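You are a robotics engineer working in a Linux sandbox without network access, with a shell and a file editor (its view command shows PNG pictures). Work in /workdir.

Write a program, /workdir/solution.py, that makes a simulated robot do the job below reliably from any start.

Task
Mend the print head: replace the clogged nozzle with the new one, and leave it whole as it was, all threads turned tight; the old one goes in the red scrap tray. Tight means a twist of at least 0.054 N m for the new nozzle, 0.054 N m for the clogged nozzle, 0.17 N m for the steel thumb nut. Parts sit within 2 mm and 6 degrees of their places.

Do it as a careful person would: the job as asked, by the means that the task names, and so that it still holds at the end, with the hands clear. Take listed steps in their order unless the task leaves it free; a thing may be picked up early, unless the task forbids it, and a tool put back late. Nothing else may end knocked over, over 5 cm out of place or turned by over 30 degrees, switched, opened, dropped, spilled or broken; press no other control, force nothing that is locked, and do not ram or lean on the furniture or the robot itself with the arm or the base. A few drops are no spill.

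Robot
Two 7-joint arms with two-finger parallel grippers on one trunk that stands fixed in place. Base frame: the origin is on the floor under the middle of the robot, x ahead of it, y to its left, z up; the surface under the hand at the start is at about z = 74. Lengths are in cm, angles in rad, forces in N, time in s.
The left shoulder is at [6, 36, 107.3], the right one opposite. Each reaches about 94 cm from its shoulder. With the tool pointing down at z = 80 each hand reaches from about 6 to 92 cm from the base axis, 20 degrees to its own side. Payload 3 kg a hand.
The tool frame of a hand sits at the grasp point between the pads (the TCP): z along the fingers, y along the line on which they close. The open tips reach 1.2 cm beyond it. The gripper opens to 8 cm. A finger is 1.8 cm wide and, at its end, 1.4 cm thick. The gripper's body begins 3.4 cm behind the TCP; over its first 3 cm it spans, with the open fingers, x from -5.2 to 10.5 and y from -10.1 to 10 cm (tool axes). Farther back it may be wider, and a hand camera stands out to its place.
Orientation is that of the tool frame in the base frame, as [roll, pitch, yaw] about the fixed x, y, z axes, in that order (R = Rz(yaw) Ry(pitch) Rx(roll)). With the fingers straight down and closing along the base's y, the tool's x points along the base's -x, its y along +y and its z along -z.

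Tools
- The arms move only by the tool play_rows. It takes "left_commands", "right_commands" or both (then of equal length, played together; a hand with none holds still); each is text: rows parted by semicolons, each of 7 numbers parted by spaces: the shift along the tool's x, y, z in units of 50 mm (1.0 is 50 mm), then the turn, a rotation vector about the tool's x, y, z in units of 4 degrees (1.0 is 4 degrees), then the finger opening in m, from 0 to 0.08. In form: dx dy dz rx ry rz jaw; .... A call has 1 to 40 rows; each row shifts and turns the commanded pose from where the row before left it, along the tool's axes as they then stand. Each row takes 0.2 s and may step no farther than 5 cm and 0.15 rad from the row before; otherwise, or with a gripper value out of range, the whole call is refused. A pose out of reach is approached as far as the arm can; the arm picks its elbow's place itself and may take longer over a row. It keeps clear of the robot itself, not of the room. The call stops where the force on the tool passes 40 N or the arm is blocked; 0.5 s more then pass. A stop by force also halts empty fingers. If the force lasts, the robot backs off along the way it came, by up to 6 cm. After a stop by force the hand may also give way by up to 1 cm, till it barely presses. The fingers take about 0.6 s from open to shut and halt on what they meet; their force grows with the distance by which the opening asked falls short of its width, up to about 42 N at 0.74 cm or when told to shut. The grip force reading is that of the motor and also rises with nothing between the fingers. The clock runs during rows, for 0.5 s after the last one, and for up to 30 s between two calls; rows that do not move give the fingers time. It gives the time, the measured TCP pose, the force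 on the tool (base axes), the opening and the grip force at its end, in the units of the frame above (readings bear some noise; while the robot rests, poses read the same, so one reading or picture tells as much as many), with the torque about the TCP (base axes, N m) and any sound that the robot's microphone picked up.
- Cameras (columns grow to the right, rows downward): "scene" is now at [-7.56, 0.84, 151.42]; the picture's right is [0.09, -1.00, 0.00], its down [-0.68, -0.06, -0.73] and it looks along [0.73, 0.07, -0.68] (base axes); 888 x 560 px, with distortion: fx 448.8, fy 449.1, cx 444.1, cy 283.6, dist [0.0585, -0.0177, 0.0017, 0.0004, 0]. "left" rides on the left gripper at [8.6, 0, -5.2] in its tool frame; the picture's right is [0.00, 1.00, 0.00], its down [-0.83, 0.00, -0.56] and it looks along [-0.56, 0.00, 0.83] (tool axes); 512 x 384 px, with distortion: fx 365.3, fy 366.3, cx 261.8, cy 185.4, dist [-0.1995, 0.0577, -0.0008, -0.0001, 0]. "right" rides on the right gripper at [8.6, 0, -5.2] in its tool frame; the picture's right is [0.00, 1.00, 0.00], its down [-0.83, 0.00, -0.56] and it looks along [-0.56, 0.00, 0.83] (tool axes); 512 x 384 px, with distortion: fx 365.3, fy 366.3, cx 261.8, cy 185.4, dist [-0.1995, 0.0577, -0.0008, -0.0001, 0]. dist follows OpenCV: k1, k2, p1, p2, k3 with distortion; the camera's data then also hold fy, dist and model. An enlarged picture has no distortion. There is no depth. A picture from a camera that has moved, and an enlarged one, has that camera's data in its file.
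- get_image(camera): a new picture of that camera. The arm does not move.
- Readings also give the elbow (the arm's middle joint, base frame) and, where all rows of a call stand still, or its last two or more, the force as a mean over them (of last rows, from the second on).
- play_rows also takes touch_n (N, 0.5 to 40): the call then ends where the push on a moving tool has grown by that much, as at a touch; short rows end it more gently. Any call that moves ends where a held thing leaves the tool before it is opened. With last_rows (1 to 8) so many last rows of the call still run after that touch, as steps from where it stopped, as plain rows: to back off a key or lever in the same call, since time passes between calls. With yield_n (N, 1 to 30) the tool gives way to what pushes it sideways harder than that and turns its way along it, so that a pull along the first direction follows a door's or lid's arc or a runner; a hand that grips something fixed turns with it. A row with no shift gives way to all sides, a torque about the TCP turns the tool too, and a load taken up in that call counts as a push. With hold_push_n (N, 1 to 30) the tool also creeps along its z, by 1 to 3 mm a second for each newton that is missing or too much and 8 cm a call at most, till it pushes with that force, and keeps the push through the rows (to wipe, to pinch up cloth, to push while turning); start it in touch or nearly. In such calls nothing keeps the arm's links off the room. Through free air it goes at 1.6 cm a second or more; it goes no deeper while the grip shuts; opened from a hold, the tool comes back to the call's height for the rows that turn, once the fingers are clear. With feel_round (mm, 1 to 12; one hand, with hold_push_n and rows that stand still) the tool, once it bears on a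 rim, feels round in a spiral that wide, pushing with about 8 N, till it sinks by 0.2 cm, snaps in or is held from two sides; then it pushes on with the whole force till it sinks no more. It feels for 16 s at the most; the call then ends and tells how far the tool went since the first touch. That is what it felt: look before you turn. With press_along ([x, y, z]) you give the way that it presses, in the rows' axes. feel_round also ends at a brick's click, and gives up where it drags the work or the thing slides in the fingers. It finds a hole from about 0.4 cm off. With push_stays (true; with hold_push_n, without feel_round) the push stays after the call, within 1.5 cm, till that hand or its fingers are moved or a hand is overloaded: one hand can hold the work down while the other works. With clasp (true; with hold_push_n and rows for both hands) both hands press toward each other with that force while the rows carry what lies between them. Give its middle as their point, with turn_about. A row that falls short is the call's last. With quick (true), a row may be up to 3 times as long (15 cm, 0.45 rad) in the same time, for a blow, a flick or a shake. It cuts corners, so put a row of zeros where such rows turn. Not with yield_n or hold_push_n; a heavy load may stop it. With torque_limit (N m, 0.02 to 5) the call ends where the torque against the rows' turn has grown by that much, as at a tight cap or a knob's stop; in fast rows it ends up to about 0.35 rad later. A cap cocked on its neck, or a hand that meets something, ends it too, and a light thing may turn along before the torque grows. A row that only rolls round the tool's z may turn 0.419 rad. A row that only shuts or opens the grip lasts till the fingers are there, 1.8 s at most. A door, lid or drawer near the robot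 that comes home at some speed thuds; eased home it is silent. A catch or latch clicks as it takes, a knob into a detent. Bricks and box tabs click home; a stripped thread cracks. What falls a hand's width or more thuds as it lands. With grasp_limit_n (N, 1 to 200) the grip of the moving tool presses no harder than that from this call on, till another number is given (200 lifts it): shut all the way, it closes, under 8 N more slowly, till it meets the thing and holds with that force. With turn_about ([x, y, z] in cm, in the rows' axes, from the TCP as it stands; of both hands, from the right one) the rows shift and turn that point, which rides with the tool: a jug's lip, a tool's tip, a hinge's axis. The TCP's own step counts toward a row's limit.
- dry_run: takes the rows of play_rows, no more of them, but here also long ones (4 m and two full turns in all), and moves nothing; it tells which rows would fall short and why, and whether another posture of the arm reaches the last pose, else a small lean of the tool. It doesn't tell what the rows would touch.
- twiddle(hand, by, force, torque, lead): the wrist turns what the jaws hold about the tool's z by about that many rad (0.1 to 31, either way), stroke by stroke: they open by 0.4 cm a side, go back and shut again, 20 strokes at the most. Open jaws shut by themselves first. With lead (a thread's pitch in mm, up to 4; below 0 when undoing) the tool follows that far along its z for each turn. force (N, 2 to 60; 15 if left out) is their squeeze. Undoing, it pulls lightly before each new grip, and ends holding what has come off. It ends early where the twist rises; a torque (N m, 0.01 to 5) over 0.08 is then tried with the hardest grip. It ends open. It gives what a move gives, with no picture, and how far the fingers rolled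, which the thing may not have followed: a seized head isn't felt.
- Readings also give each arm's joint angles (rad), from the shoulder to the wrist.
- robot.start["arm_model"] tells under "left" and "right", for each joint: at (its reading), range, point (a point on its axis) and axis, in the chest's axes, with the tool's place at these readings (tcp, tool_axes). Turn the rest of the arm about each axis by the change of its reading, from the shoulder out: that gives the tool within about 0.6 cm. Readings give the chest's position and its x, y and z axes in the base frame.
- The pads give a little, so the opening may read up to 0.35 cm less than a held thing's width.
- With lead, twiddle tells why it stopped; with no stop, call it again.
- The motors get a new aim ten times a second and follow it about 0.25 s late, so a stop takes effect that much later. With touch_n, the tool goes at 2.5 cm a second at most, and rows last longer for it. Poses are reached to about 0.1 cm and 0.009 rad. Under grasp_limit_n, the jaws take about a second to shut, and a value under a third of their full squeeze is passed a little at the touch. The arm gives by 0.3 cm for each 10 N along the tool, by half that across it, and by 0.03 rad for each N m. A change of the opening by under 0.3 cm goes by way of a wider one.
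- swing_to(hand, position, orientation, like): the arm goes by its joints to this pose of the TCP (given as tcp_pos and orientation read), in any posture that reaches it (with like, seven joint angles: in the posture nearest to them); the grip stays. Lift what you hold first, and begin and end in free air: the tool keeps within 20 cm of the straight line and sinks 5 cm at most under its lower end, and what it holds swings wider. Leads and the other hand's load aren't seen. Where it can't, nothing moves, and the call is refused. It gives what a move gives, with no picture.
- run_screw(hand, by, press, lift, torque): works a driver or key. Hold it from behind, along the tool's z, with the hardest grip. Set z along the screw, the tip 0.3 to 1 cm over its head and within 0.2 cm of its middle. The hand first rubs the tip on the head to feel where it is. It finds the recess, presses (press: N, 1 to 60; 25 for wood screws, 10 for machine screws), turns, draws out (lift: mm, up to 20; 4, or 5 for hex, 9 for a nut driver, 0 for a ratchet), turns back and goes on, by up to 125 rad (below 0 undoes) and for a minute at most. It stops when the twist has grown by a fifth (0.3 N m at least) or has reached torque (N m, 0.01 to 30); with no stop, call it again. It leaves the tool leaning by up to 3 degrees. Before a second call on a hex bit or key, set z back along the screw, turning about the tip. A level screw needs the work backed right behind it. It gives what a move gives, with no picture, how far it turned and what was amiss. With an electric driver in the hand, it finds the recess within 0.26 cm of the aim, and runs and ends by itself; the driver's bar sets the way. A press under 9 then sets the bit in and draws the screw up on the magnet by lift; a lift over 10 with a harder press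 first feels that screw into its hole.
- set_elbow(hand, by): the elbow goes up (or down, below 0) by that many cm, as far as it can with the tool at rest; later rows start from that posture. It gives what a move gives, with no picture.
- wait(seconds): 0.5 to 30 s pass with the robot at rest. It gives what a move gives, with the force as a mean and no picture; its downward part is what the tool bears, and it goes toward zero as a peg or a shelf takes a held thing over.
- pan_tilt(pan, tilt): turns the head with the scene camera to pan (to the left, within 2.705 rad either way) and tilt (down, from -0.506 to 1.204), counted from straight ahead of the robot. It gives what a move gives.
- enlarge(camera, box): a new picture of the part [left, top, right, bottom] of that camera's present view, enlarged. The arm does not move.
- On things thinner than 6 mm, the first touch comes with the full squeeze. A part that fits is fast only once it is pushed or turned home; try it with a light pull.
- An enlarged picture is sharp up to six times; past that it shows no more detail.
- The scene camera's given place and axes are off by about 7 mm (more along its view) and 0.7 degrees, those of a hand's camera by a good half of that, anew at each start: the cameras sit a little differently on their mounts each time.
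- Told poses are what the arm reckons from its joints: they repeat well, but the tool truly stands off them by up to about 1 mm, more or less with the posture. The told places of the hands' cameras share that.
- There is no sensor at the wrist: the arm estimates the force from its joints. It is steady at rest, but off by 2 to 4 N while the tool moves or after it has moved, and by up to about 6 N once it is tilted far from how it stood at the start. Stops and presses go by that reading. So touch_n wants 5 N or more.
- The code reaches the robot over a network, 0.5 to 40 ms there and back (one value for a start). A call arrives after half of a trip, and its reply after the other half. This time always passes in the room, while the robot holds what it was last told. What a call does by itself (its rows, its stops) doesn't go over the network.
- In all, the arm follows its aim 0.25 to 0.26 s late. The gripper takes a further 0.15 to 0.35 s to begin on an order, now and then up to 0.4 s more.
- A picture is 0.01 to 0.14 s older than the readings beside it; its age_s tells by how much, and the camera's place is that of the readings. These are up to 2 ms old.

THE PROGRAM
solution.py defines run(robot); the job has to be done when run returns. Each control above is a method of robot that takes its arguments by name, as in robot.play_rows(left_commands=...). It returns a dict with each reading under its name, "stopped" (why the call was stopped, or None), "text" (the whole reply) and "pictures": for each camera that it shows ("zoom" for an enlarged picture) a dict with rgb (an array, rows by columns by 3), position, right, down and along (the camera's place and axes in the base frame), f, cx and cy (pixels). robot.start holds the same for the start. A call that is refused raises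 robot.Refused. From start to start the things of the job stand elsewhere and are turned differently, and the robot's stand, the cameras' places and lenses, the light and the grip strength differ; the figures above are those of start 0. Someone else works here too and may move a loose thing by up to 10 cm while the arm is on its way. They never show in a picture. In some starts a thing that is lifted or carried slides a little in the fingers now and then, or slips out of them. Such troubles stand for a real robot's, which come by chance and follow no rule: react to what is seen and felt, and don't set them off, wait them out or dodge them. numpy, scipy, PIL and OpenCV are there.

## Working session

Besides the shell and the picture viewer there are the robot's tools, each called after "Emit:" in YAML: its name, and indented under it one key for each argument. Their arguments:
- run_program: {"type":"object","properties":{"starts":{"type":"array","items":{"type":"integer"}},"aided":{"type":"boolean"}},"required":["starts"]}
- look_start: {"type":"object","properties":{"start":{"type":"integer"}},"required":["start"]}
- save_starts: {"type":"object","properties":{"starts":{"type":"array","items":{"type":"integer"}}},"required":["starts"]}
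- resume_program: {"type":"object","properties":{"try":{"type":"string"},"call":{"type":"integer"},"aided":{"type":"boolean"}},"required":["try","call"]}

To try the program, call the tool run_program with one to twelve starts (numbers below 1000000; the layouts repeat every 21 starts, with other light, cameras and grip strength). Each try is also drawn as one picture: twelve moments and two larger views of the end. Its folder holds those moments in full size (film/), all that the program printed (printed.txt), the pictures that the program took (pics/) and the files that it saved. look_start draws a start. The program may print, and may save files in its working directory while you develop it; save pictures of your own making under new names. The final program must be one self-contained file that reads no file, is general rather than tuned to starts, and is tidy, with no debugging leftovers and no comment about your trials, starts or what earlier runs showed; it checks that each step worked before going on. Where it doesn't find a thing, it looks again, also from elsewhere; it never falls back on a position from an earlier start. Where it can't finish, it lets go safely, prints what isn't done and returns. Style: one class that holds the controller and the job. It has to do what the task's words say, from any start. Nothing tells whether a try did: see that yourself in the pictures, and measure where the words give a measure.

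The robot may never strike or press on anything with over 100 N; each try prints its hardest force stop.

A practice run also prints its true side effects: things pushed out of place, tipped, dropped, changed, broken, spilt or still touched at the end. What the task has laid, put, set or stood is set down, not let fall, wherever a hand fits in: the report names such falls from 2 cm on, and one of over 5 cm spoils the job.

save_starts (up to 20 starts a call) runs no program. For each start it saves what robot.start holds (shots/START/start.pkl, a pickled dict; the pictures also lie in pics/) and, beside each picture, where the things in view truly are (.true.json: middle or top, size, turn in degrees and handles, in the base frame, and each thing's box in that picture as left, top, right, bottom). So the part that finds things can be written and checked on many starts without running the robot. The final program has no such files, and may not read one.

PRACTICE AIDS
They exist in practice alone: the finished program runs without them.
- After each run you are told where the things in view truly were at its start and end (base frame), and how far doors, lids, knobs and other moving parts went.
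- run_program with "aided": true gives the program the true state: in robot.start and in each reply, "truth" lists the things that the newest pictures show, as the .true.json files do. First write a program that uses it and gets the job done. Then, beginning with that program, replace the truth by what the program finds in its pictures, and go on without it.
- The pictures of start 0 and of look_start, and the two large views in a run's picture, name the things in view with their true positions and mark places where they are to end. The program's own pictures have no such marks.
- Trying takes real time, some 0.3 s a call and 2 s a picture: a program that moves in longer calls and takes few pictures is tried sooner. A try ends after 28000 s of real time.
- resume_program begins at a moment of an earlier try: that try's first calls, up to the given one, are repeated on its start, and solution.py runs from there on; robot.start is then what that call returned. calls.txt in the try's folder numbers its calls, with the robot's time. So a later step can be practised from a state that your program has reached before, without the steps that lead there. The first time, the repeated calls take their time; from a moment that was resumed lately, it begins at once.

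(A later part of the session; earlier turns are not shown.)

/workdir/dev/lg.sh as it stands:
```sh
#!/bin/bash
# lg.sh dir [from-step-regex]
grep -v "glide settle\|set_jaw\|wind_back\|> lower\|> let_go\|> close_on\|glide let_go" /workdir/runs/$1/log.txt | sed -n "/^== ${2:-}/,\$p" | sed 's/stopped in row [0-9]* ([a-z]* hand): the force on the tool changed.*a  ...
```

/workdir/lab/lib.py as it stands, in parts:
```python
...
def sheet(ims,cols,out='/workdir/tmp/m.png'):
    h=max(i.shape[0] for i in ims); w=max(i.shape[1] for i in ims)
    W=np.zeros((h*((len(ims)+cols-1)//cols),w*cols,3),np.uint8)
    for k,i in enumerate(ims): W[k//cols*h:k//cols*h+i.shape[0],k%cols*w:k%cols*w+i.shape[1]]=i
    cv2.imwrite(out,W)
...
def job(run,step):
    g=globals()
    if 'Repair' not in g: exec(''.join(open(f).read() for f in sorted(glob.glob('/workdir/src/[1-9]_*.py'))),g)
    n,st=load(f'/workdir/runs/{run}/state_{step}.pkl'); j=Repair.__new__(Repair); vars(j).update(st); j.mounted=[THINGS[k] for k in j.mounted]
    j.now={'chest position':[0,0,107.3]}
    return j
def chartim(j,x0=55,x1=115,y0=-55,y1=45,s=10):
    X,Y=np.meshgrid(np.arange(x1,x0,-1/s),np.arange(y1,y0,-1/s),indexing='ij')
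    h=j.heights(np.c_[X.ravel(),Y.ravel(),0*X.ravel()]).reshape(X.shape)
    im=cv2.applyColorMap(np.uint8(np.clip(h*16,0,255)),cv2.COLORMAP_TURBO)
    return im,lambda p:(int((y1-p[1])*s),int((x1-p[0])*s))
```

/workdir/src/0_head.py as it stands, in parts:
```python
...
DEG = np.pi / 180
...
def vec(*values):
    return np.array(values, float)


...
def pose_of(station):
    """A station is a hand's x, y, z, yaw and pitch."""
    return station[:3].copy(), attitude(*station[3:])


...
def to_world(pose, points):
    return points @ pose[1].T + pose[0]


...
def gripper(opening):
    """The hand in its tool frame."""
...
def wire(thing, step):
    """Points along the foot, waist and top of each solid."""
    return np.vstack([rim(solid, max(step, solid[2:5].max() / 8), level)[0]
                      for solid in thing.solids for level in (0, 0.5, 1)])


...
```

```bash
cd /workdir && dev/lg.sh 021_start7 1 200 | grep -v "stroke\|follows\|search" | head -90
```

```text
== 1 take off the thumb nut #24 t75 real 164
 > unscrew #24 t75 thumb nut
 #26 t78 travel approach_seat [76.04, 6.0, 86.01] F [0.1, 0.2, -0.6] w 3.1 
 fit check_head head v27 0.76 moved [-0.02 0.05 0. ] [76.03 11.05 78.29] yaw -89 tilt 0.0 
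 #30 t82 glide lower [76.11, 6.1, 82.53] F [1.0, -0.4, 0.3] w 3.1 
 < lower -0.009999999999976694
 #80 t192 glide unscrew [75.9, 5.99, 85.53] F [-0.3, -1.4, -0.8] w 2.28 
 > park #80 t192
 choose park 8460 left [63.92 10.79 75.94] yaw -40 pitch 0 cost 4.40 room [2.18 0.7 3. ] spare 16.5 0.0s
 #81 t196 travel lower_load [63.86, 10.74, 77.43] F [0.3, -0.6, -1.3] w 1.0 
 > lost #81 t196
== 2 take off the cooling duct #81 t196 real 339
 > pull_off #81 t196 cooling duct
 choose pull_off 2 left [76.48 11.06 82.24] yaw -89 pitch 0 cost 0.03 room [1.5 7. 3. ] spare 5.8 0.0s
 #83 t202 travel approach_seat [76.4, 11.05, 85.66] F [0.5, -0.8, -0.9] w 6.5 
 fit check_head head v84 0.67 moved [ 0.06 -0.05 0. ] [76.09 11.01 78.24] yaw -89 tilt 0.0 
 #87 t206 glide lower [76.58, 11.02, 82.27] F [-0.4, -0.5, -0.1] w 6.5 
 < lower 0.030000000000001137
 fit note_load cooling duct v89 0.89 moved [ 0.12 -0.06 -0. ] [76.61 10.16 81.24] yaw -89 tilt 0.3 TRUE ([76.5, 10.2, 81.2], -90.0, 1)
 < close_on True
 #90 t211 glide pull_off [76.56, 11.03, 85.92] F [1.1, -0.2, -0.7] w 5.02 
 > park #90 t211
 choose park 1116 left [64.54 -1.08 76.06] yaw -90 pitch -0 cost 5.98 room [3. 0.81 3. ] spare 10.5 0.0s
 #91 t214 travel lower_load [64.6, -1.06, 77.49] F [-0.1, -0.3, -0.8] w 5.02 
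 #92 t217 glide lower [64.61, -1.13, 76.13] F [0.3, -1.1, 1.1] w 5.02 stopped in row 9 (left hand): the force on the tool changed by as much as was as 
 < lower 0.07065302889452596
== 3 take off the heater cover #94 t219 real 370
 > pull_off #94 t219 heater cover
 choose pull_off 72 left [76.09 11.01 81.54] yaw -70 pitch 0 cost 0.03 room [0.83 6.3 3. ] spare 6.1 0.0s
 #96 t225 travel approach_seat [76.01, 11.14, 84.94] F [-0.5, -0.7, -0.1] w 3.62 
 fit check_head head v98 0.60 moved [-0.01 -0. 0. ] [76.07 11. 78.24] yaw -89 tilt 0.0 
 #99 t228 glide lower [76.1, 10.99, 81.54] F [0.3, 0.0, -0.7] w 3.62 
 < lower 1.4210854715202004e-14
 fit note_load heater cover v101 0.90 moved [ 0.17 -0.03 0. ] [76.12 10.93 80.69] yaw -89 tilt 0.6 TRUE ([76.0, 11.0, 80.7], -90.0, 0)
 < close_on True
 #102 t234 glide pull_off [76.11, 11.06, 85.87] F [1.1, -0.7, -0.8] w 2.52 {'heard': 'pop'}
 > park #102 t234
 choose park 6300 left [63.81 20.89 76.04] yaw -70 pitch -0 cost 4.88 room [2.89 0.79 3. ] spare 19.9 0.1s
 #103 t237 travel lower_load [63.85, 20.96, 80.72] F [-0.6, -0.3, -0.9] w 1.06 stopped in row 14 (left hand): the held thing left the tool; the commanded pose {'heard': 'thud'}
 > lost #103 t237
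== 4 take off the clogged nozzle #103 t237 real 395
 > unscrew #103 t237 clogged nozzle
 #105 t244 travel approach_seat [75.99, 11.07, 85.45] F [2.0, 0.3, -0.3] w 2.36 
 fit check_head head v106 0.66 moved [-0.02 0.04 0. ] [76.06 11.04 78.24] yaw -89 tilt 0.0 
 #109 t248 glide lower [76.16, 11.02, 81.84] F [-0.8, 0.2, 0.1] w 2.36 
 < lower -0.04999999999999716
 #130 t305 glide unscrew [75.98, 10.96, 85.69] F [0.2, -1.3, -0.4] w 1.4 
 > scrap #130 t305
 choose scrap 144 left [75.34 26.23 77.56] yaw 0 pitch -25 cost 0.01 room [1.25 2.03 3. ] spare 16.6 0.0s
 #131 t309 travel scrap [75.21, 26.18, 84.51] F [-1.0, -0.1, 0.2] w 1.4 
 fit close_look scrap tray v132 0.54 moved [ 0.16 -0. 0. ] [77.02 26.31 75.29] yaw -90 tilt 0.0 TRUE ([77.0, 26.5, 75.2], -90.0, 0)
 #133 t311 travel lower_load [75.32, 26.16, 78.96] F [0.3, 0.0, 0.6] w 1.4 
 #135 t314 glide lower [75.46, 26.19, 77.6] F [-0.3, -0.3, 0.5] w 1.4 stopped in row 9 (left hand): the force on the tool changed by as much as was as 
 < lower 0.035528844814507465
== 5 put on the new nozzle #137 t317 real 480
 > pick_up #137 t317 new nozzle
 choose pick_up 15552 left [87.23 20.5 77.46] yaw -30 pitch -15 cost 1.17 room [1.12 2.01 2.48] spare 1.8 0.0s
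 #139 t319 travel pick_up [87.22, 20.47, 85.43] F [-0.4, -0.7, 0.3] w 2.28 
 fit close_look new nozzle v140 0.82 moved [ 0.04 -0.13 0. ] [87.57 20.38 76.04] yaw -90 tilt 0.0 TRUE ([87.4, 20.5, 76.0], -51.0, 0)
 choose pick_up 7776 left [87.36 20.5 77.46] yaw -30 pitch -15 cost 1.17 room [1.21 2.01 2.48] spare 1.6 0.0s
 #142 t322 travel pick_up [87.28, 20.47, 80.91] F [-0.4, -0.4, -1.0] w 2.28 
 fit close_look new nozzle v143 0.81 moved [ 0.16 -0.14 0. ] [87.65 20.37 76.04] yaw -90 tilt 0.0 TRUE ([87.4, 20.5, 76.0], -51.0, 0)
 #146 t325 glide lower [87.46, 20.5, 77.47] F [0.0, -0.5, -0.1] w 2.28 
 < lower 0.012370465025398403
 fit note_load new nozzle v148 0.82 moved [0.23 0.03 0. ] [87.89 20.42 76.04] yaw -90 tilt 0.1 TRUE ([87.4, 20.6, 76.0], -53.0, 1)
 < close_on True
 #149 t328 glide pick_up [87.43, 20.46, 80.4] F [0.1, 0.2, -0.2] w 1.4 
 < pick_up True
 > set_in #149 t328
 choose set_in 36 left [75.65 11.2 82.77] yaw -40 pitch -15 cost 0.02 room [0.87 7.33 3. ] spare 11.1 0.0s
 #150 t332 travel set_in [75.74, 11.16, 84.92] F [0.4, -0.5, -1.0] w 1.4 
 fit check_load new nozzle v151 0.94 moved [-0.04 -0.02 0.03] [76.11 10.98 83.53] yaw -100 tilt 0.2 TRUE ([75.7, 11.3, 83.5], -63.0, 1)
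 fit check_head head v151 0.54 moved [-0.01 0. 0. ] [76.05 11.05 77.89] yaw -89 tilt 0.0 
 #152 t333 glide set_in [75.72, 11.18, 84.13] F [-0.2, 1.3, -1.3] w 1.4 
 #155 t336 glide lower [75.69, 11.24, 83.94] F [-0.3, -0.7, -0.2] w 1.4 stopped in row 4 (left hand): the force on the tool changed by as much as was as 
 #156 t337 glide lower [75.72, 11.22, 83.93] F [-0.2, -0.2, -0.8] w 1.4 stopped in row 3 (left hand): the force on the tool changed by as much as was as 
 < lower 1.6970280332766379
 #157 t338 glide set_in [75.61, 11.31, 84.56] F [-0.4, -0.7, 0.2] w 1.4 
 fit check_load new nozzle v158 0.88 moved [-0.04 -0.03 0.03] [75.94 11.09 83.2 ] yaw -100 tilt 0.8 TRUE ([75.6, 11.4, 83.1], -64.0, 3)
 fit check_head head v158 0.52 moved [-0.02 0.02 0. ] [76.03 11.06 77.89] yaw -89 tilt 0.0 
 #159 t339 glide set_in [75.62, 11.27, 84.07] F [0.9, -0.2, -0.8] w 1.4 
 #162 t342 glide lower [75.73, 11.36, 83.94] F [0.2, -0.8, 0.0] w 1.4 stopped in row 4 (left hand): the force on the tool changed by as much as was as 
 #163 t343 glide lower [75.74, 11.33, 83.94] F [1.2, 0.3, -0.6] w 1.4 stopped in row 3 (left hand): the force on the tool changed by as much as was as 
 < lower 1.7408921300398532
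 #164 t344 glide set_in [75.66, 11.33, 84.59] F [1.8, -0.4, -0.8] w 1.4 
 fit check_load new nozzle v165 0.83 moved [ 0. 0.03 -0. ] [76. 11.15 83.23] yaw -101 tilt 0.9 TRUE ([75.6, 11.4, 83.2], -64.0, 3)
 fit check_head head v165 0.56 moved [0.01 0.02 0. ] [76.04 11.08 77.89] yaw -89 tilt 0.0 
 #166 t345 glide set_in [75.64, 11.34, 84.04] F [0.1, 0.9, 0.0] w 1.4 
 #169 t347 glide lower [75.76, 11.28, 83.94] F [0.1, -0.1, 0.4] w 1.4 stopped in row 3 (left hand): the force on the tool changed by as much as was as 
 #170 t348 glide lower [75.75, 11.32, 83.93] F [-0.8, -0.5, -0.2] w 1.4 stopped in row 3 (left hand): the force on the tool changed by as much as was as 
```

```bash
cd /workdir && for s in 1 2 5 7 10 12 14 20; do echo "--- $s"; grep -h "fix \[" runs/021_start$s/log.txt; grep -h "fit note_load\|fit close_look new" runs/021_start$s/log.txt | head -7| sed 's/  */ /g; s/ yaw.*TRUE//' | cut -c1-120; done
```

```text
--- 1
    fix [ 0.41 -0.17 -0.53] [ 0.35 -0.07  0.27] head [75.98  5.99 74.  ] -0.14
    fix [ 0.41 -0.17 -0.52] [ 0.35 -0.07  0.27] head [75.98  5.99 73.99] -0.14
 fit note_load cooling duct v90 0.88 moved [ 0. -0. -0.] [76.39 5.19 81.19] ([76.4, 5.2, 81.2], -90.0, 0)
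 fit note_load heater cover v103 0.91 moved [-0.02 -0.08 -0. ] [75.99 5.9 80.64] ([76.0, 6.0, 80.7], -90.0, 0)
 fit close_look new nozzle v144 0.91 moved [ 0.14 -0.03 0. ] [66.34 17.65 75.99] ([66.4, 17.8, 76.0], -64.0, 0)
 fit close_look new nozzle v147 0.83 moved [-0.02 -0.08 0. ] [66.39 17.61 75.99] ([66.4, 17.8, 76.0], -64.0, 0)
 fit note_load new nozzle v151 0.86 moved [-0.04 -0.06 0. ] [66.35 17.55 75.99] ([66.3, 17.7, 76.0], -64.0, 1)
 fit note_load heater cover v204 0.90 moved [ 0.04 -0.14 0. ] [63.96 25.92 75.15] ([63.9, 26.1, 75.2], -84.0, 0)
 fit note_load cooling duct v225 0.88 moved [-0. 0.05 0. ] [64.5 -6.85 75.03] ([64.6, -6.8, 75.0], -90.0, 0)
--- 2
    fix [ 0.03 -0.22 -0.22] [ 0.17  0.14 -2.23] head [75.97 -8.94 74.  ] 2.21
    fix [ 0.03 -0.22 -0.18] [ 0.17  0.14 -2.23] head [75.97 -8.94 73.96] 2.21
 fit note_load cooling duct v90 0.86 moved [0.04 0.06 0. ] [76.53 -9.71 81.15] ([76.5, -9.7, 81.2], -90.0, 0)
 fit note_load heater cover v105 0.89 moved [ 0.03 -0.01 0. ] [76.04 -8.98 80.61] ([76.0, -9.0, 80.7], -90.0, 0)
 fit close_look new nozzle v146 0.90 moved [0.09 0.04 0. ] [ 91.92 -30.42 75.96] ([92.1, -30.4, 76.0], -131.0, 0)
 fit close_look new nozzle v149 0.87 moved [ 0.06 -0.07 0. ] [ 92.03 -30.43 75.96] ([92.1, -30.4, 76.0], -131.0, 0)
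 fit close_look new nozzle v159 0.86 moved [ 0.06 -0.01 0. ] [ 91.93 -30.54 75.96] ([92.1, -30.4, 76.0], -131.0, 0)
 fit close_look new nozzle v162 0.84 moved [ 0.02 -0.06 0. ] [ 91.98 -30.43 75.96] ([92.1, -30.4, 76.0], -131.0, 0)
 fit close_look new nozzle v173 0.87 moved [-0.01 0.01 0. ] [ 91.92 -30.48 75.96] ([92.1, -30.4, 76.0], -131.0, 0)
--- 5
    fix [ 0.39 -0.07 -0.93] [-0.4  -0.85 -0.52] head [ 60.13 -16.32  74.  ] 45.10
    fix [ 0.39 -0.07 -0.97] [-0.4  -0.85 -0.52] head [ 60.13 -16.32  74.04] 45.10
 fit note_load cooling duct v86 0.81 moved [ 0.04 -0.04 0. ] [ 61.02 -16.52 81.24] ([61.0, -16.5, 81.2], -45.0, 0)
 fit note_load heater cover v100 0.78 moved [ 0.04 -0.12 0. ] [ 60.13 -16.25 80.69] ([60.1, -16.3, 80.7], -45.0, 0)
 fit close_look new nozzle v141 0.90 moved [ 0.07 -0.01 0. ] [ 86.46 -18.97 76.04] ([86.5, -19.0, 76.0], -90.0, 0)
 fit close_look new nozzle v144 0.87 moved [-0.05 0.03 0. ] [ 86.5 -19.02 76.04] ([86.5, -19.0, 76.0], -90.0, 0)
 fit close_look new nozzle v153 0.65 moved [0.07 0.06 0. ] [ 86.57 -18.96 76.04] ([86.5, -19.0, 76.0], -90.0, 0)
 fit close_look new nozzle v156 0.69 moved [0.05 0.09 0. ] [ 86.58 -18.99 76.04] ([86.5, -19.0, 76.0], -90.0, 0)
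 fit note_load new nozzle v160 0.84 moved [0.15 0.11 0. ] [ 86.64 -18.86 76.04] ([86.5, -18.9, 76.0], -90.0, 0)
--- 7
    fix [ 0.59 -0.03 -0.07] [-0.19  0.2  -0.65] head [76.05 11.   74.  ] 0.62
    fix [ 0.59 -0.03 -0.11] [-0.19  0.2  -0.65] head [76.05 11.   74.04] 0.62
 fit note_load cooling duct v89 0.89 moved [ 0.12 -0.06 -0. ] [76.61 10.16 81.24] ([76.5, 10.2, 81.2], -90.0, 1)
 fit note_load heater cover v101 0.90 moved [ 0.17 -0.03 0. ] [76.12 10.93 80.69] ([76.0, 11.0, 80.7], -90.0, 0)
 fit close_look new nozzle v140 0.82 moved [ 0.04 -0.13 0. ] [87.57 20.38 76.04] ([87.4, 20.5, 76.0], -51.0, 0)
 fit close_look new nozzle v143 0.81 moved [ 0.16 -0.14 0. ] [87.65 20.37 76.04] ([87.4, 20.5, 76.0], -51.0, 0)
 fit note_load new nozzle v148 0.82 moved [0.23 0.03 0. ] [87.89 20.42 76.04] ([87.4, 20.6, 76.0], -53.0, 1)
 fit close_look new nozzle v178 0.47 moved [ 0.01 -0.06 0. ] [64.9 28.01 76.08] ([65.3, 27.4, 74.8], -144.0, 90)
 fit close_look new nozzle v181 0.45 moved [-0.03 0.03 0. ] [64.63 28.64 76.08] ([65.3, 27.4, 74.8], -144.0, 90)
--- 10
    fix [0.16 0.07 0.  ] [-0.13  0.51 -0.43] head [76.14  6.13 74.  ] 0.21
    fix [ 0.16  0.07 -0.02] [-0.13  0.51 -0.43] head [76.14  6.13 74.02] 0.21
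 fit note_load cooling duct v85 0.89 moved [ 0.12 -0.04 0. ] [76.65 5.26 81.22] ([76.5, 5.2, 81.2], -90.0, 1)
 fit note_load heater cover v98 0.86 moved [ 0.14 -0.1 0. ] [76.15 5.96 80.67] ([76.0, 6.0, 80.7], -90.0, 0)
--- 12
    fix [0.71 0.04 0.03] [0.2  0.21 0.98] head [67.23 -9.18 74.  ] 43.91
    fix [ 0.71  0.04 -0.05] [0.2  0.21 0.98] head [67.23 -9.18 74.08] 43.91
 fit note_load cooling duct v86 0.92 moved [ 0.03 0.02 -0. ] [68.13 -9.43 81.28] ([68.1, -9.4, 81.2], -45.0, 0)
 fit note_load heater cover v99 0.90 moved [-0.02 0.01 -0. ] [67.2 -9.16 80.73] ([67.2, -9.2, 80.7], -45.0, 0)
 fit close_look new nozzle v140 0.84 moved [0.17 0.05 0. ] [ 85.35 -11.5 76.08] ([85.3, -11.5, 76.0], 30.0, 0)
 fit close_look new nozzle v144 0.77 moved [0.12 0.1 0. ] [ 85.5 -11.48 76.08] ([85.3, -11.5, 76.0], 30.0, 0)
 fit note_load new nozzle v149 0.80 moved [0.17 0.09 0. ] [ 85.67 -11.41 76.08] ([85.3, -11.5, 76.0], 30.0, 1)
 fit note_load heater cover v200 0.93 moved [-0.04 0.04 0. ] [53.01 -8.92 75.24] ([53.0, -9.0, 75.2], -25.0, 1)
 fit note_load cooling duct v220 0.94 moved [0.04 0. 0. ] [54.72 2.58 75.06] ([54.6, 2.6, 75.0], -50.0, 0)
--- 14
    fix [ 0.55  0.04 -0.57] [-0.47 -0.91  1.89] head [76.16  6.13 74.  ] -2.03
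    fix [ 0.55  0.04 -0.68] [-0.47 -0.91  1.89] head [76.16  6.13 74.11] -2.03
    fix [0.39 0.32 0.25] [ 0.61 -0.22 -1.25] head [75.96  6.06 74.11] 1.14
 fit note_load cooling duct v89 0.88 moved [-0.01 0.05 0. ] [76.55 5.41 81.31] ([76.5, 5.2, 81.2], -90.0, 1)
 fit note_load heater cover v104 0.82 moved [0.01 0.1 0. ] [76.01 6.25 80.76] ([76.0, 6.0, 80.7], -90.0, 0)
 fit close_look new nozzle v153 0.65 moved [0.07 0.05 0. ] [ 92.39 -13.46 76.11] ([92.4, -13.4, 76.0], -5.0, 0)
 fit close_look new nozzle v156 0.67 moved [0.06 0.03 0. ] [ 92.14 -13.54 76.11] ([92.4, -13.4, 76.0], -5.0, 0)
 fit close_look new nozzle v165 0.71 moved [0.09 0.11 0. ] [ 92.5 -13.35 76.11] ([92.4, -13.4, 76.0], -5.0, 0)
 fit close_look new nozzle v168 0.71 moved [0.23 0.08 0. ] [ 92.41 -13.38 76.11] ([92.4, -13.4, 76.0], -5.0, 0)
 fit note_load new nozzle v172 0.70 moved [-0.13 -0.05 0. ] [ 92.29 -13.44 76.11] ([92.4, -13.4, 76.0], -5.0, 1)
--- 20
    fix [0.1  0.08 0.12] [-0.82 -0.65 -0.17] head [80.9  10.96 74.  ] 0.13
    fix [0.1  0.08 0.06] [-0.82 -0.65 -0.17] head [80.9  10.96 74.06] 0.13
```

```bash
cd /workdir && for s in 5 12; do echo "--- $s"; dev/lg.sh 021_start$s 5 230 | grep -v "stroke\|follows\|search" | sed 's/stopped in row [0-9]* ([a-z]* hand): the force on the tool changed by as.*/TOUCH/' | sed -n '1,/^== 6/p' | head -48; done
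```

```text
--- 5
== 5 put on the new nozzle #138 t288 real 402
 > pick_up #138 t288 new nozzle
 choose pick_up 15552 right [ 86.65 -19.35 77.21] yaw 180 pitch 45 cost 1.95 room [2.86 1.65 1.7 ] spare 6.6 2.2s
 #140 t292 travel pick_up [86.52, -19.41, 85.18] F [0.1, 1.0, -0.3] w 2.3 
 fit close_look new nozzle v141 0.90 moved [ 0.07 -0.01 0. ] [ 86.46 -18.97 76.04] yaw -90 tilt 0.0 TRUE ([86.5, -19.0, 76.0], -90.0, 0)
 choose pick_up 7776 right [ 85.86 -19.03 77.27] yaw 185 pitch 40 cost 1.94 room [2.44 1.7 1.77] spare 7.1 0.1s
 #143 t295 travel pick_up [85.8, -19.11, 80.73] F [0.5, 0.2, -1.2] w 2.3 
 fit close_look new nozzle v144 0.87 moved [-0.05 0.03 0. ] [ 86.5 -19.02 76.04] yaw -90 tilt 0.0 TRUE ([86.5, -19.0, 76.0], -90.0, 0)
 #147 t298 glide lower [85.91, -19.2, 78.59] F [0.4, 0.0, -0.8] w 2.3 stopped in row 7 (right hand): the force on the tool passed its limit at 40 N (t 
 #148 t300 glide lower [85.89, -19.09, 78.53] F [0.6, 0.9, -0.4] w 2.3 TOUCH 
 < lower 1.262257779036986
 #150 t302 glide pick_up [85.93, -19.11, 81.22] F [0.3, 1.2, -1.7] w 2.3 
 < pick_up False
 > pick_up #150 t302 new nozzle
 choose pick_up 15552 right [ 86.42 -19.25 77.46] yaw 70 pitch -15 cost 1.48 room [3. 2.01 3. ] spare 0.3 0.9s
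 #152 t308 travel pick_up [86.5, -19.28, 85.51] F [0.1, 0.4, 0.2] w 2.3 
 fit close_look new nozzle v153 0.65 moved [0.07 0.06 0. ] [ 86.57 -18.96 76.04] yaw -90 tilt 0.0 TRUE ([86.5, -19.0, 76.0], -90.0, 0)
 choose pick_up 7776 right [ 86.49 -19.19 77.46] yaw 70 pitch -15 cost 1.50 room [3. 2.01 3. ] spare 0.3 0.0s
 #155 t311 travel pick_up [86.52, -19.19, 80.95] F [-0.4, -0.1, -0.2] w 2.3 
 fit close_look new nozzle v156 0.69 moved [0.05 0.09 0. ] [ 86.58 -18.99 76.04] yaw -90 tilt 0.0 TRUE ([86.5, -19.0, 76.0], -90.0, 0)
 #157 t313 glide lower [86.52, -19.31, 77.52] F [0.0, 0.1, -0.9] w 2.3 
 < lower 0.06237046502539556
 fit note_load new nozzle v160 0.84 moved [0.15 0.11 0. ] [ 86.64 -18.86 76.04] yaw -90 tilt 0.2 TRUE ([86.5, -18.9, 76.0], -90.0, 0)
 < close_on True
 #161 t317 glide pick_up [86.46, -19.19, 80.46] F [-1.1, 0.4, -0.6] w 1.39 
 < pick_up True
 > set_in #161 t317
 choose set_in 36 right [ 59.93 -16.45 82.72] yaw 80 pitch -15 cost 0.02 room [0.99 7.27 3. ] spare 25.5 0.0s
 #162 t322 travel set_in [59.94, -16.55, 84.81] F [-0.1, 1.0, -1.5] w 1.41 
 fit check_load new nozzle v163 0.87 moved [-0.06 0.02 -0.02] [ 60.05 -16.17 83.41] yaw -80 tilt 0.5 TRUE ([60.0, -16.3, 83.4], -76.0, 0)
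 fit check_head head v163 0.66 moved [-0.01 -0.07 0. ] [ 60.08 -16.17 77.89] yaw -45 tilt 0.0 
 #164 t323 glide set_in [59.95, -16.63, 84.1] F [-0.2, 0.9, -0.5] w 1.41 
 #167 t327 glide lower [60.06, -16.56, 82.28] F [0.1, 0.8, 0.1] w 1.41 TOUCH
 < lower 0.04532006760081231
 < set_in True
 > tighten #169 t330 new nozzle
 #171 t335 travel approach_seat [59.97, -16.17, 85.78] F [0.3, -0.2, -0.6] w 2.3 
 fit check_head head v172 0.48 moved [ 0.01 -0.04 0. ] [ 60.09 -16.21 78.24] yaw -45 tilt 0.0 
 #175 t339 glide lower [60.08, -16.22, 82.29] F [-1.2, -0.9, -0.4] w 2.3 
 < lower 1.4210854715202004e-14
 fit tighten new nozzle v192 0.50 moved [ 0.08 -0.09 0. ] [ 60.17 -16.3 80.44] yaw -45 tilt 0.0 TRUE ([60.1, -16.3, 80.4], -76.0, 0)
 knurl 0.040 38
 fit tighten new nozzle v195 0.60 moved [ 0.02 -0.1 0. ] [ 60.11 -16.31 80.44] yaw -45 tilt 0.0 TRUE ([60.1, -16.3, 80.4], -76.0, 0)
 knurl 0.036 43
 fit tighten new nozzle v198 0.55 moved [ 0.1 -0.09 0. ] [ 60.19 -16.3 80.44] yaw -45 tilt 0.0 TRUE ([60.1, -16.3, 80.4], -76.0, 0)
 knurl 0.044 51
 #199 t409 glide tighten [60.11, -16.24, 85.94] F [-0.4, 0.2, 0.3] w 2.3 
== 6 put on the heater cover #199 t409 real 528
--- 12
== 5 put on the new nozzle #137 t304 real 432
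 > pick_up #137 t304 new nozzle
 choose pick_up 15552 right [ 85.72 -11.62 77.5 ] yaw 20 pitch -15 cost 1.24 room [3. 2.01 1.79] spare 1.3 0.1s
 #139 t311 travel pick_up [85.59, -11.68, 85.54] F [-1.7, 0.8, 0.6] w 2.3 
 fit close_look new nozzle v140 0.84 moved [0.17 0.05 0. ] [ 85.35 -11.5 76.08] yaw -90 tilt 0.0 TRUE ([85.3, -11.5, 76.0], 30.0, 0)
 choose pick_up 7776 right [ 85.12 -11.58 77.5 ] yaw 20 pitch -15 cost 1.20 room [2.62 2.01 1.63] spare 1.9 0.0s
 #142 t313 travel pick_up [84.99, -11.63, 81.07] F [-1.3, 0.5, -0.2] w 2.3 
 fit close_look new nozzle v144 0.77 moved [0.12 0.1 0. ] [ 85.5 -11.48 76.08] yaw -90 tilt 0.0 TRUE ([85.3, -11.5, 76.0], 30.0, 0)
 #147 t317 glide lower [85.3, -11.57, 77.52] F [-1.7, 0.9, 0.9] w 2.3 
 < lower 0.022370465025389308
 fit note_load new nozzle v149 0.80 moved [0.17 0.09 0. ] [ 85.67 -11.41 76.08] yaw -90 tilt 0.4 TRUE ([85.3, -11.5, 76.0], 30.0, 1)
 < close_on True
 #150 t320 glide pick_up [85.32, -11.61, 80.53] F [-1.4, 0.6, 0.3] w 1.41 
 < pick_up True
 > set_in #150 t320
 choose set_in 36 right [66.8 -9.18 82.83] yaw 0 pitch -15 cost 0.03 room [1.03 7.34 3. ] spare 18.6 0.0s
 #151 t324 travel set_in [66.79, -9.16, 84.98] F [-2.4, 0.3, 0.0] w 1.41 
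 fit check_load new nozzle v152 0.94 moved [-0.04 -0.03 0.07] [67.14 -9.15 83.6 ] yaw -110 tilt 0.6 TRUE ([66.8, -9.1, 83.5], 10.0, 1)
 fit check_head head v152 0.66 moved [0.04 0.01 0. ] [67.24 -9.18 77.93] yaw -46 tilt 0.0 
 #153 t325 glide set_in [66.82, -9.18, 84.22] F [-1.6, 0.9, -1.3] w 1.41 
 #155 t327 glide lower [66.89, -9.12, 83.88] F [-2.4, 0.7, -0.4] w 1.4 TOUCH 
 #156 t329 glide lower [66.99, -9.22, 82.61] F [-0.1, -0.2, -2.6] w 1.4 TOUCH 
 #157 t331 glide lower [67.0, -9.2, 82.6] F [-0.2, -0.2, -1.8] w 1.4 TOUCH 
 < lower 0.34326535358974297
 < set_in True
 > tighten #159 t333 new nozzle
 #161 t341 travel approach_seat [67.17, -9.07, 85.9] F [-1.2, 0.9, -0.5] w 2.3 
 fit check_head head v162 0.60 moved [-0.01 0.04 0. ] [67.23 -9.13 78.28] yaw -46 tilt 0.0 
 #165 t345 glide lower [67.23, -9.15, 82.29] F [-1.9, 0.7, -0.5] w 2.3 
 < lower -0.03999999999999204
 fit tighten new nozzle v182 0.60 moved [0.04 0.07 0. ] [67.26 -9.06 80.48] yaw -46 tilt 0.0 TRUE ([67.2, -9.2, 80.4], 10.0, 0)
 knurl 0.058 -172
 fit tighten new nozzle v185 0.64 moved [0.03 0.05 0. ] [67.26 -9.08 80.48] yaw -46 tilt 0.0 TRUE ([67.2, -9.2, 80.4], 10.0, 0)
 knurl 0.053 -180
 fit tighten new nozzle v188 0.60 moved [0.05 0.04 0. ] [67.28 -9.09 80.48] yaw -46 tilt 0.0 TRUE ([67.2, -9.2, 80.4], 10.0, 0)
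 knurl 0.058 -174
 #189 t409 glide tighten [67.29, -9.3, 85.89] F [-1.5, -1.2, -1.8] w 2.3 
== 6 put on the heater cover #189 t409 real 533
```

```bash
cd /workdir && grep -n -B3 -A3 "limit at 40" runs/021_start12/log.txt | cut -c1-220; grep -n "#3[89] \|#4[0-3] " runs/021_start20/log.txt | cut -c1-200; cat > lab/t1.py <<'E'
from lib import *
j=job('021_start5',5)
im,P=chartim(j,40,110,-55,25,8)
st=vec(85.9,-19.1,78.55,185*DEG,40*DEG)
pts=to_world(pose_of(st),wire(gripper(2.3),.5))
for p in pts:
    if p[2]<88: cv2.circle(im,P(p),1,(255,255,255) if p[2]<82.5 else (0,0,0),-1)
v=j.chart.view
a=cv2.resize(v.rgb[...,::-1].copy(),None,fx=.8,fy=.8)
sheet([im,a],2)
E
cd lab; python3 t1.py
```

```text
446-   #302 t602 wind_back tighten [70.71, -12.89, 82.56] F [-2.5, 0.5, -0.7] w 3.07  
447-      fit tighten thumb nut v303 0.84 moved [ 0.06 -0.06  0.  ] [ 70.81 -12.71  81.63] yaw -46 tilt 0.0 TRUE ([70.7, -12.7, 81.5], 7.0, 0)
448-      knurl 0.162 52
449:   #304 t604 stroke tighten [70.76, -12.87, 82.55] F [-3.7, -2.0, 1.7] w 2.31 stopped in row 7 (right hand): the force on the tool passed its limit at 40 N (t 
450-   #305 t606 wind_back tighten [70.8, -12.91, 82.58] F [-1.6, 1.8, -1.8] w 3.11  
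451-      fit tighten thumb nut v306 0.83 moved [ 0.03 -0.02  0.  ] [ 70.78 -12.67  81.63] yaw -46 tilt 0.0 TRUE ([70.7, -12.7, 81.5], 7.0, 0)
452-      knurl 0.139 29
56:   #38 t126 wind_back unscrew [80.92, 6.07, 82.73] F [0.8, 1.4, -2.3] w 3.08  
57:   #39 t128 stroke unscrew [81.08, 6.0, 82.71] F [17.3, -6.7, -1.0] w 2.3  
58:   #40 t131 wind_back unscrew [80.89, 6.11, 82.63] F [0.5, 1.5, -0.6] w 3.11  
59:   #41 t134 stroke unscrew [81.07, 5.99, 82.82] F [13.7, -2.9, -1.8] w 2.27  
60:   #42 t136 wind_back unscrew [81.07, 5.99, 82.82] F [1.0, 1.2, -1.7] w 3.08  {'left hand out of reach, approached as far as the arm can': 'row 2 (row 2: the arm is stretched; short by 0.1 cm and 0
```

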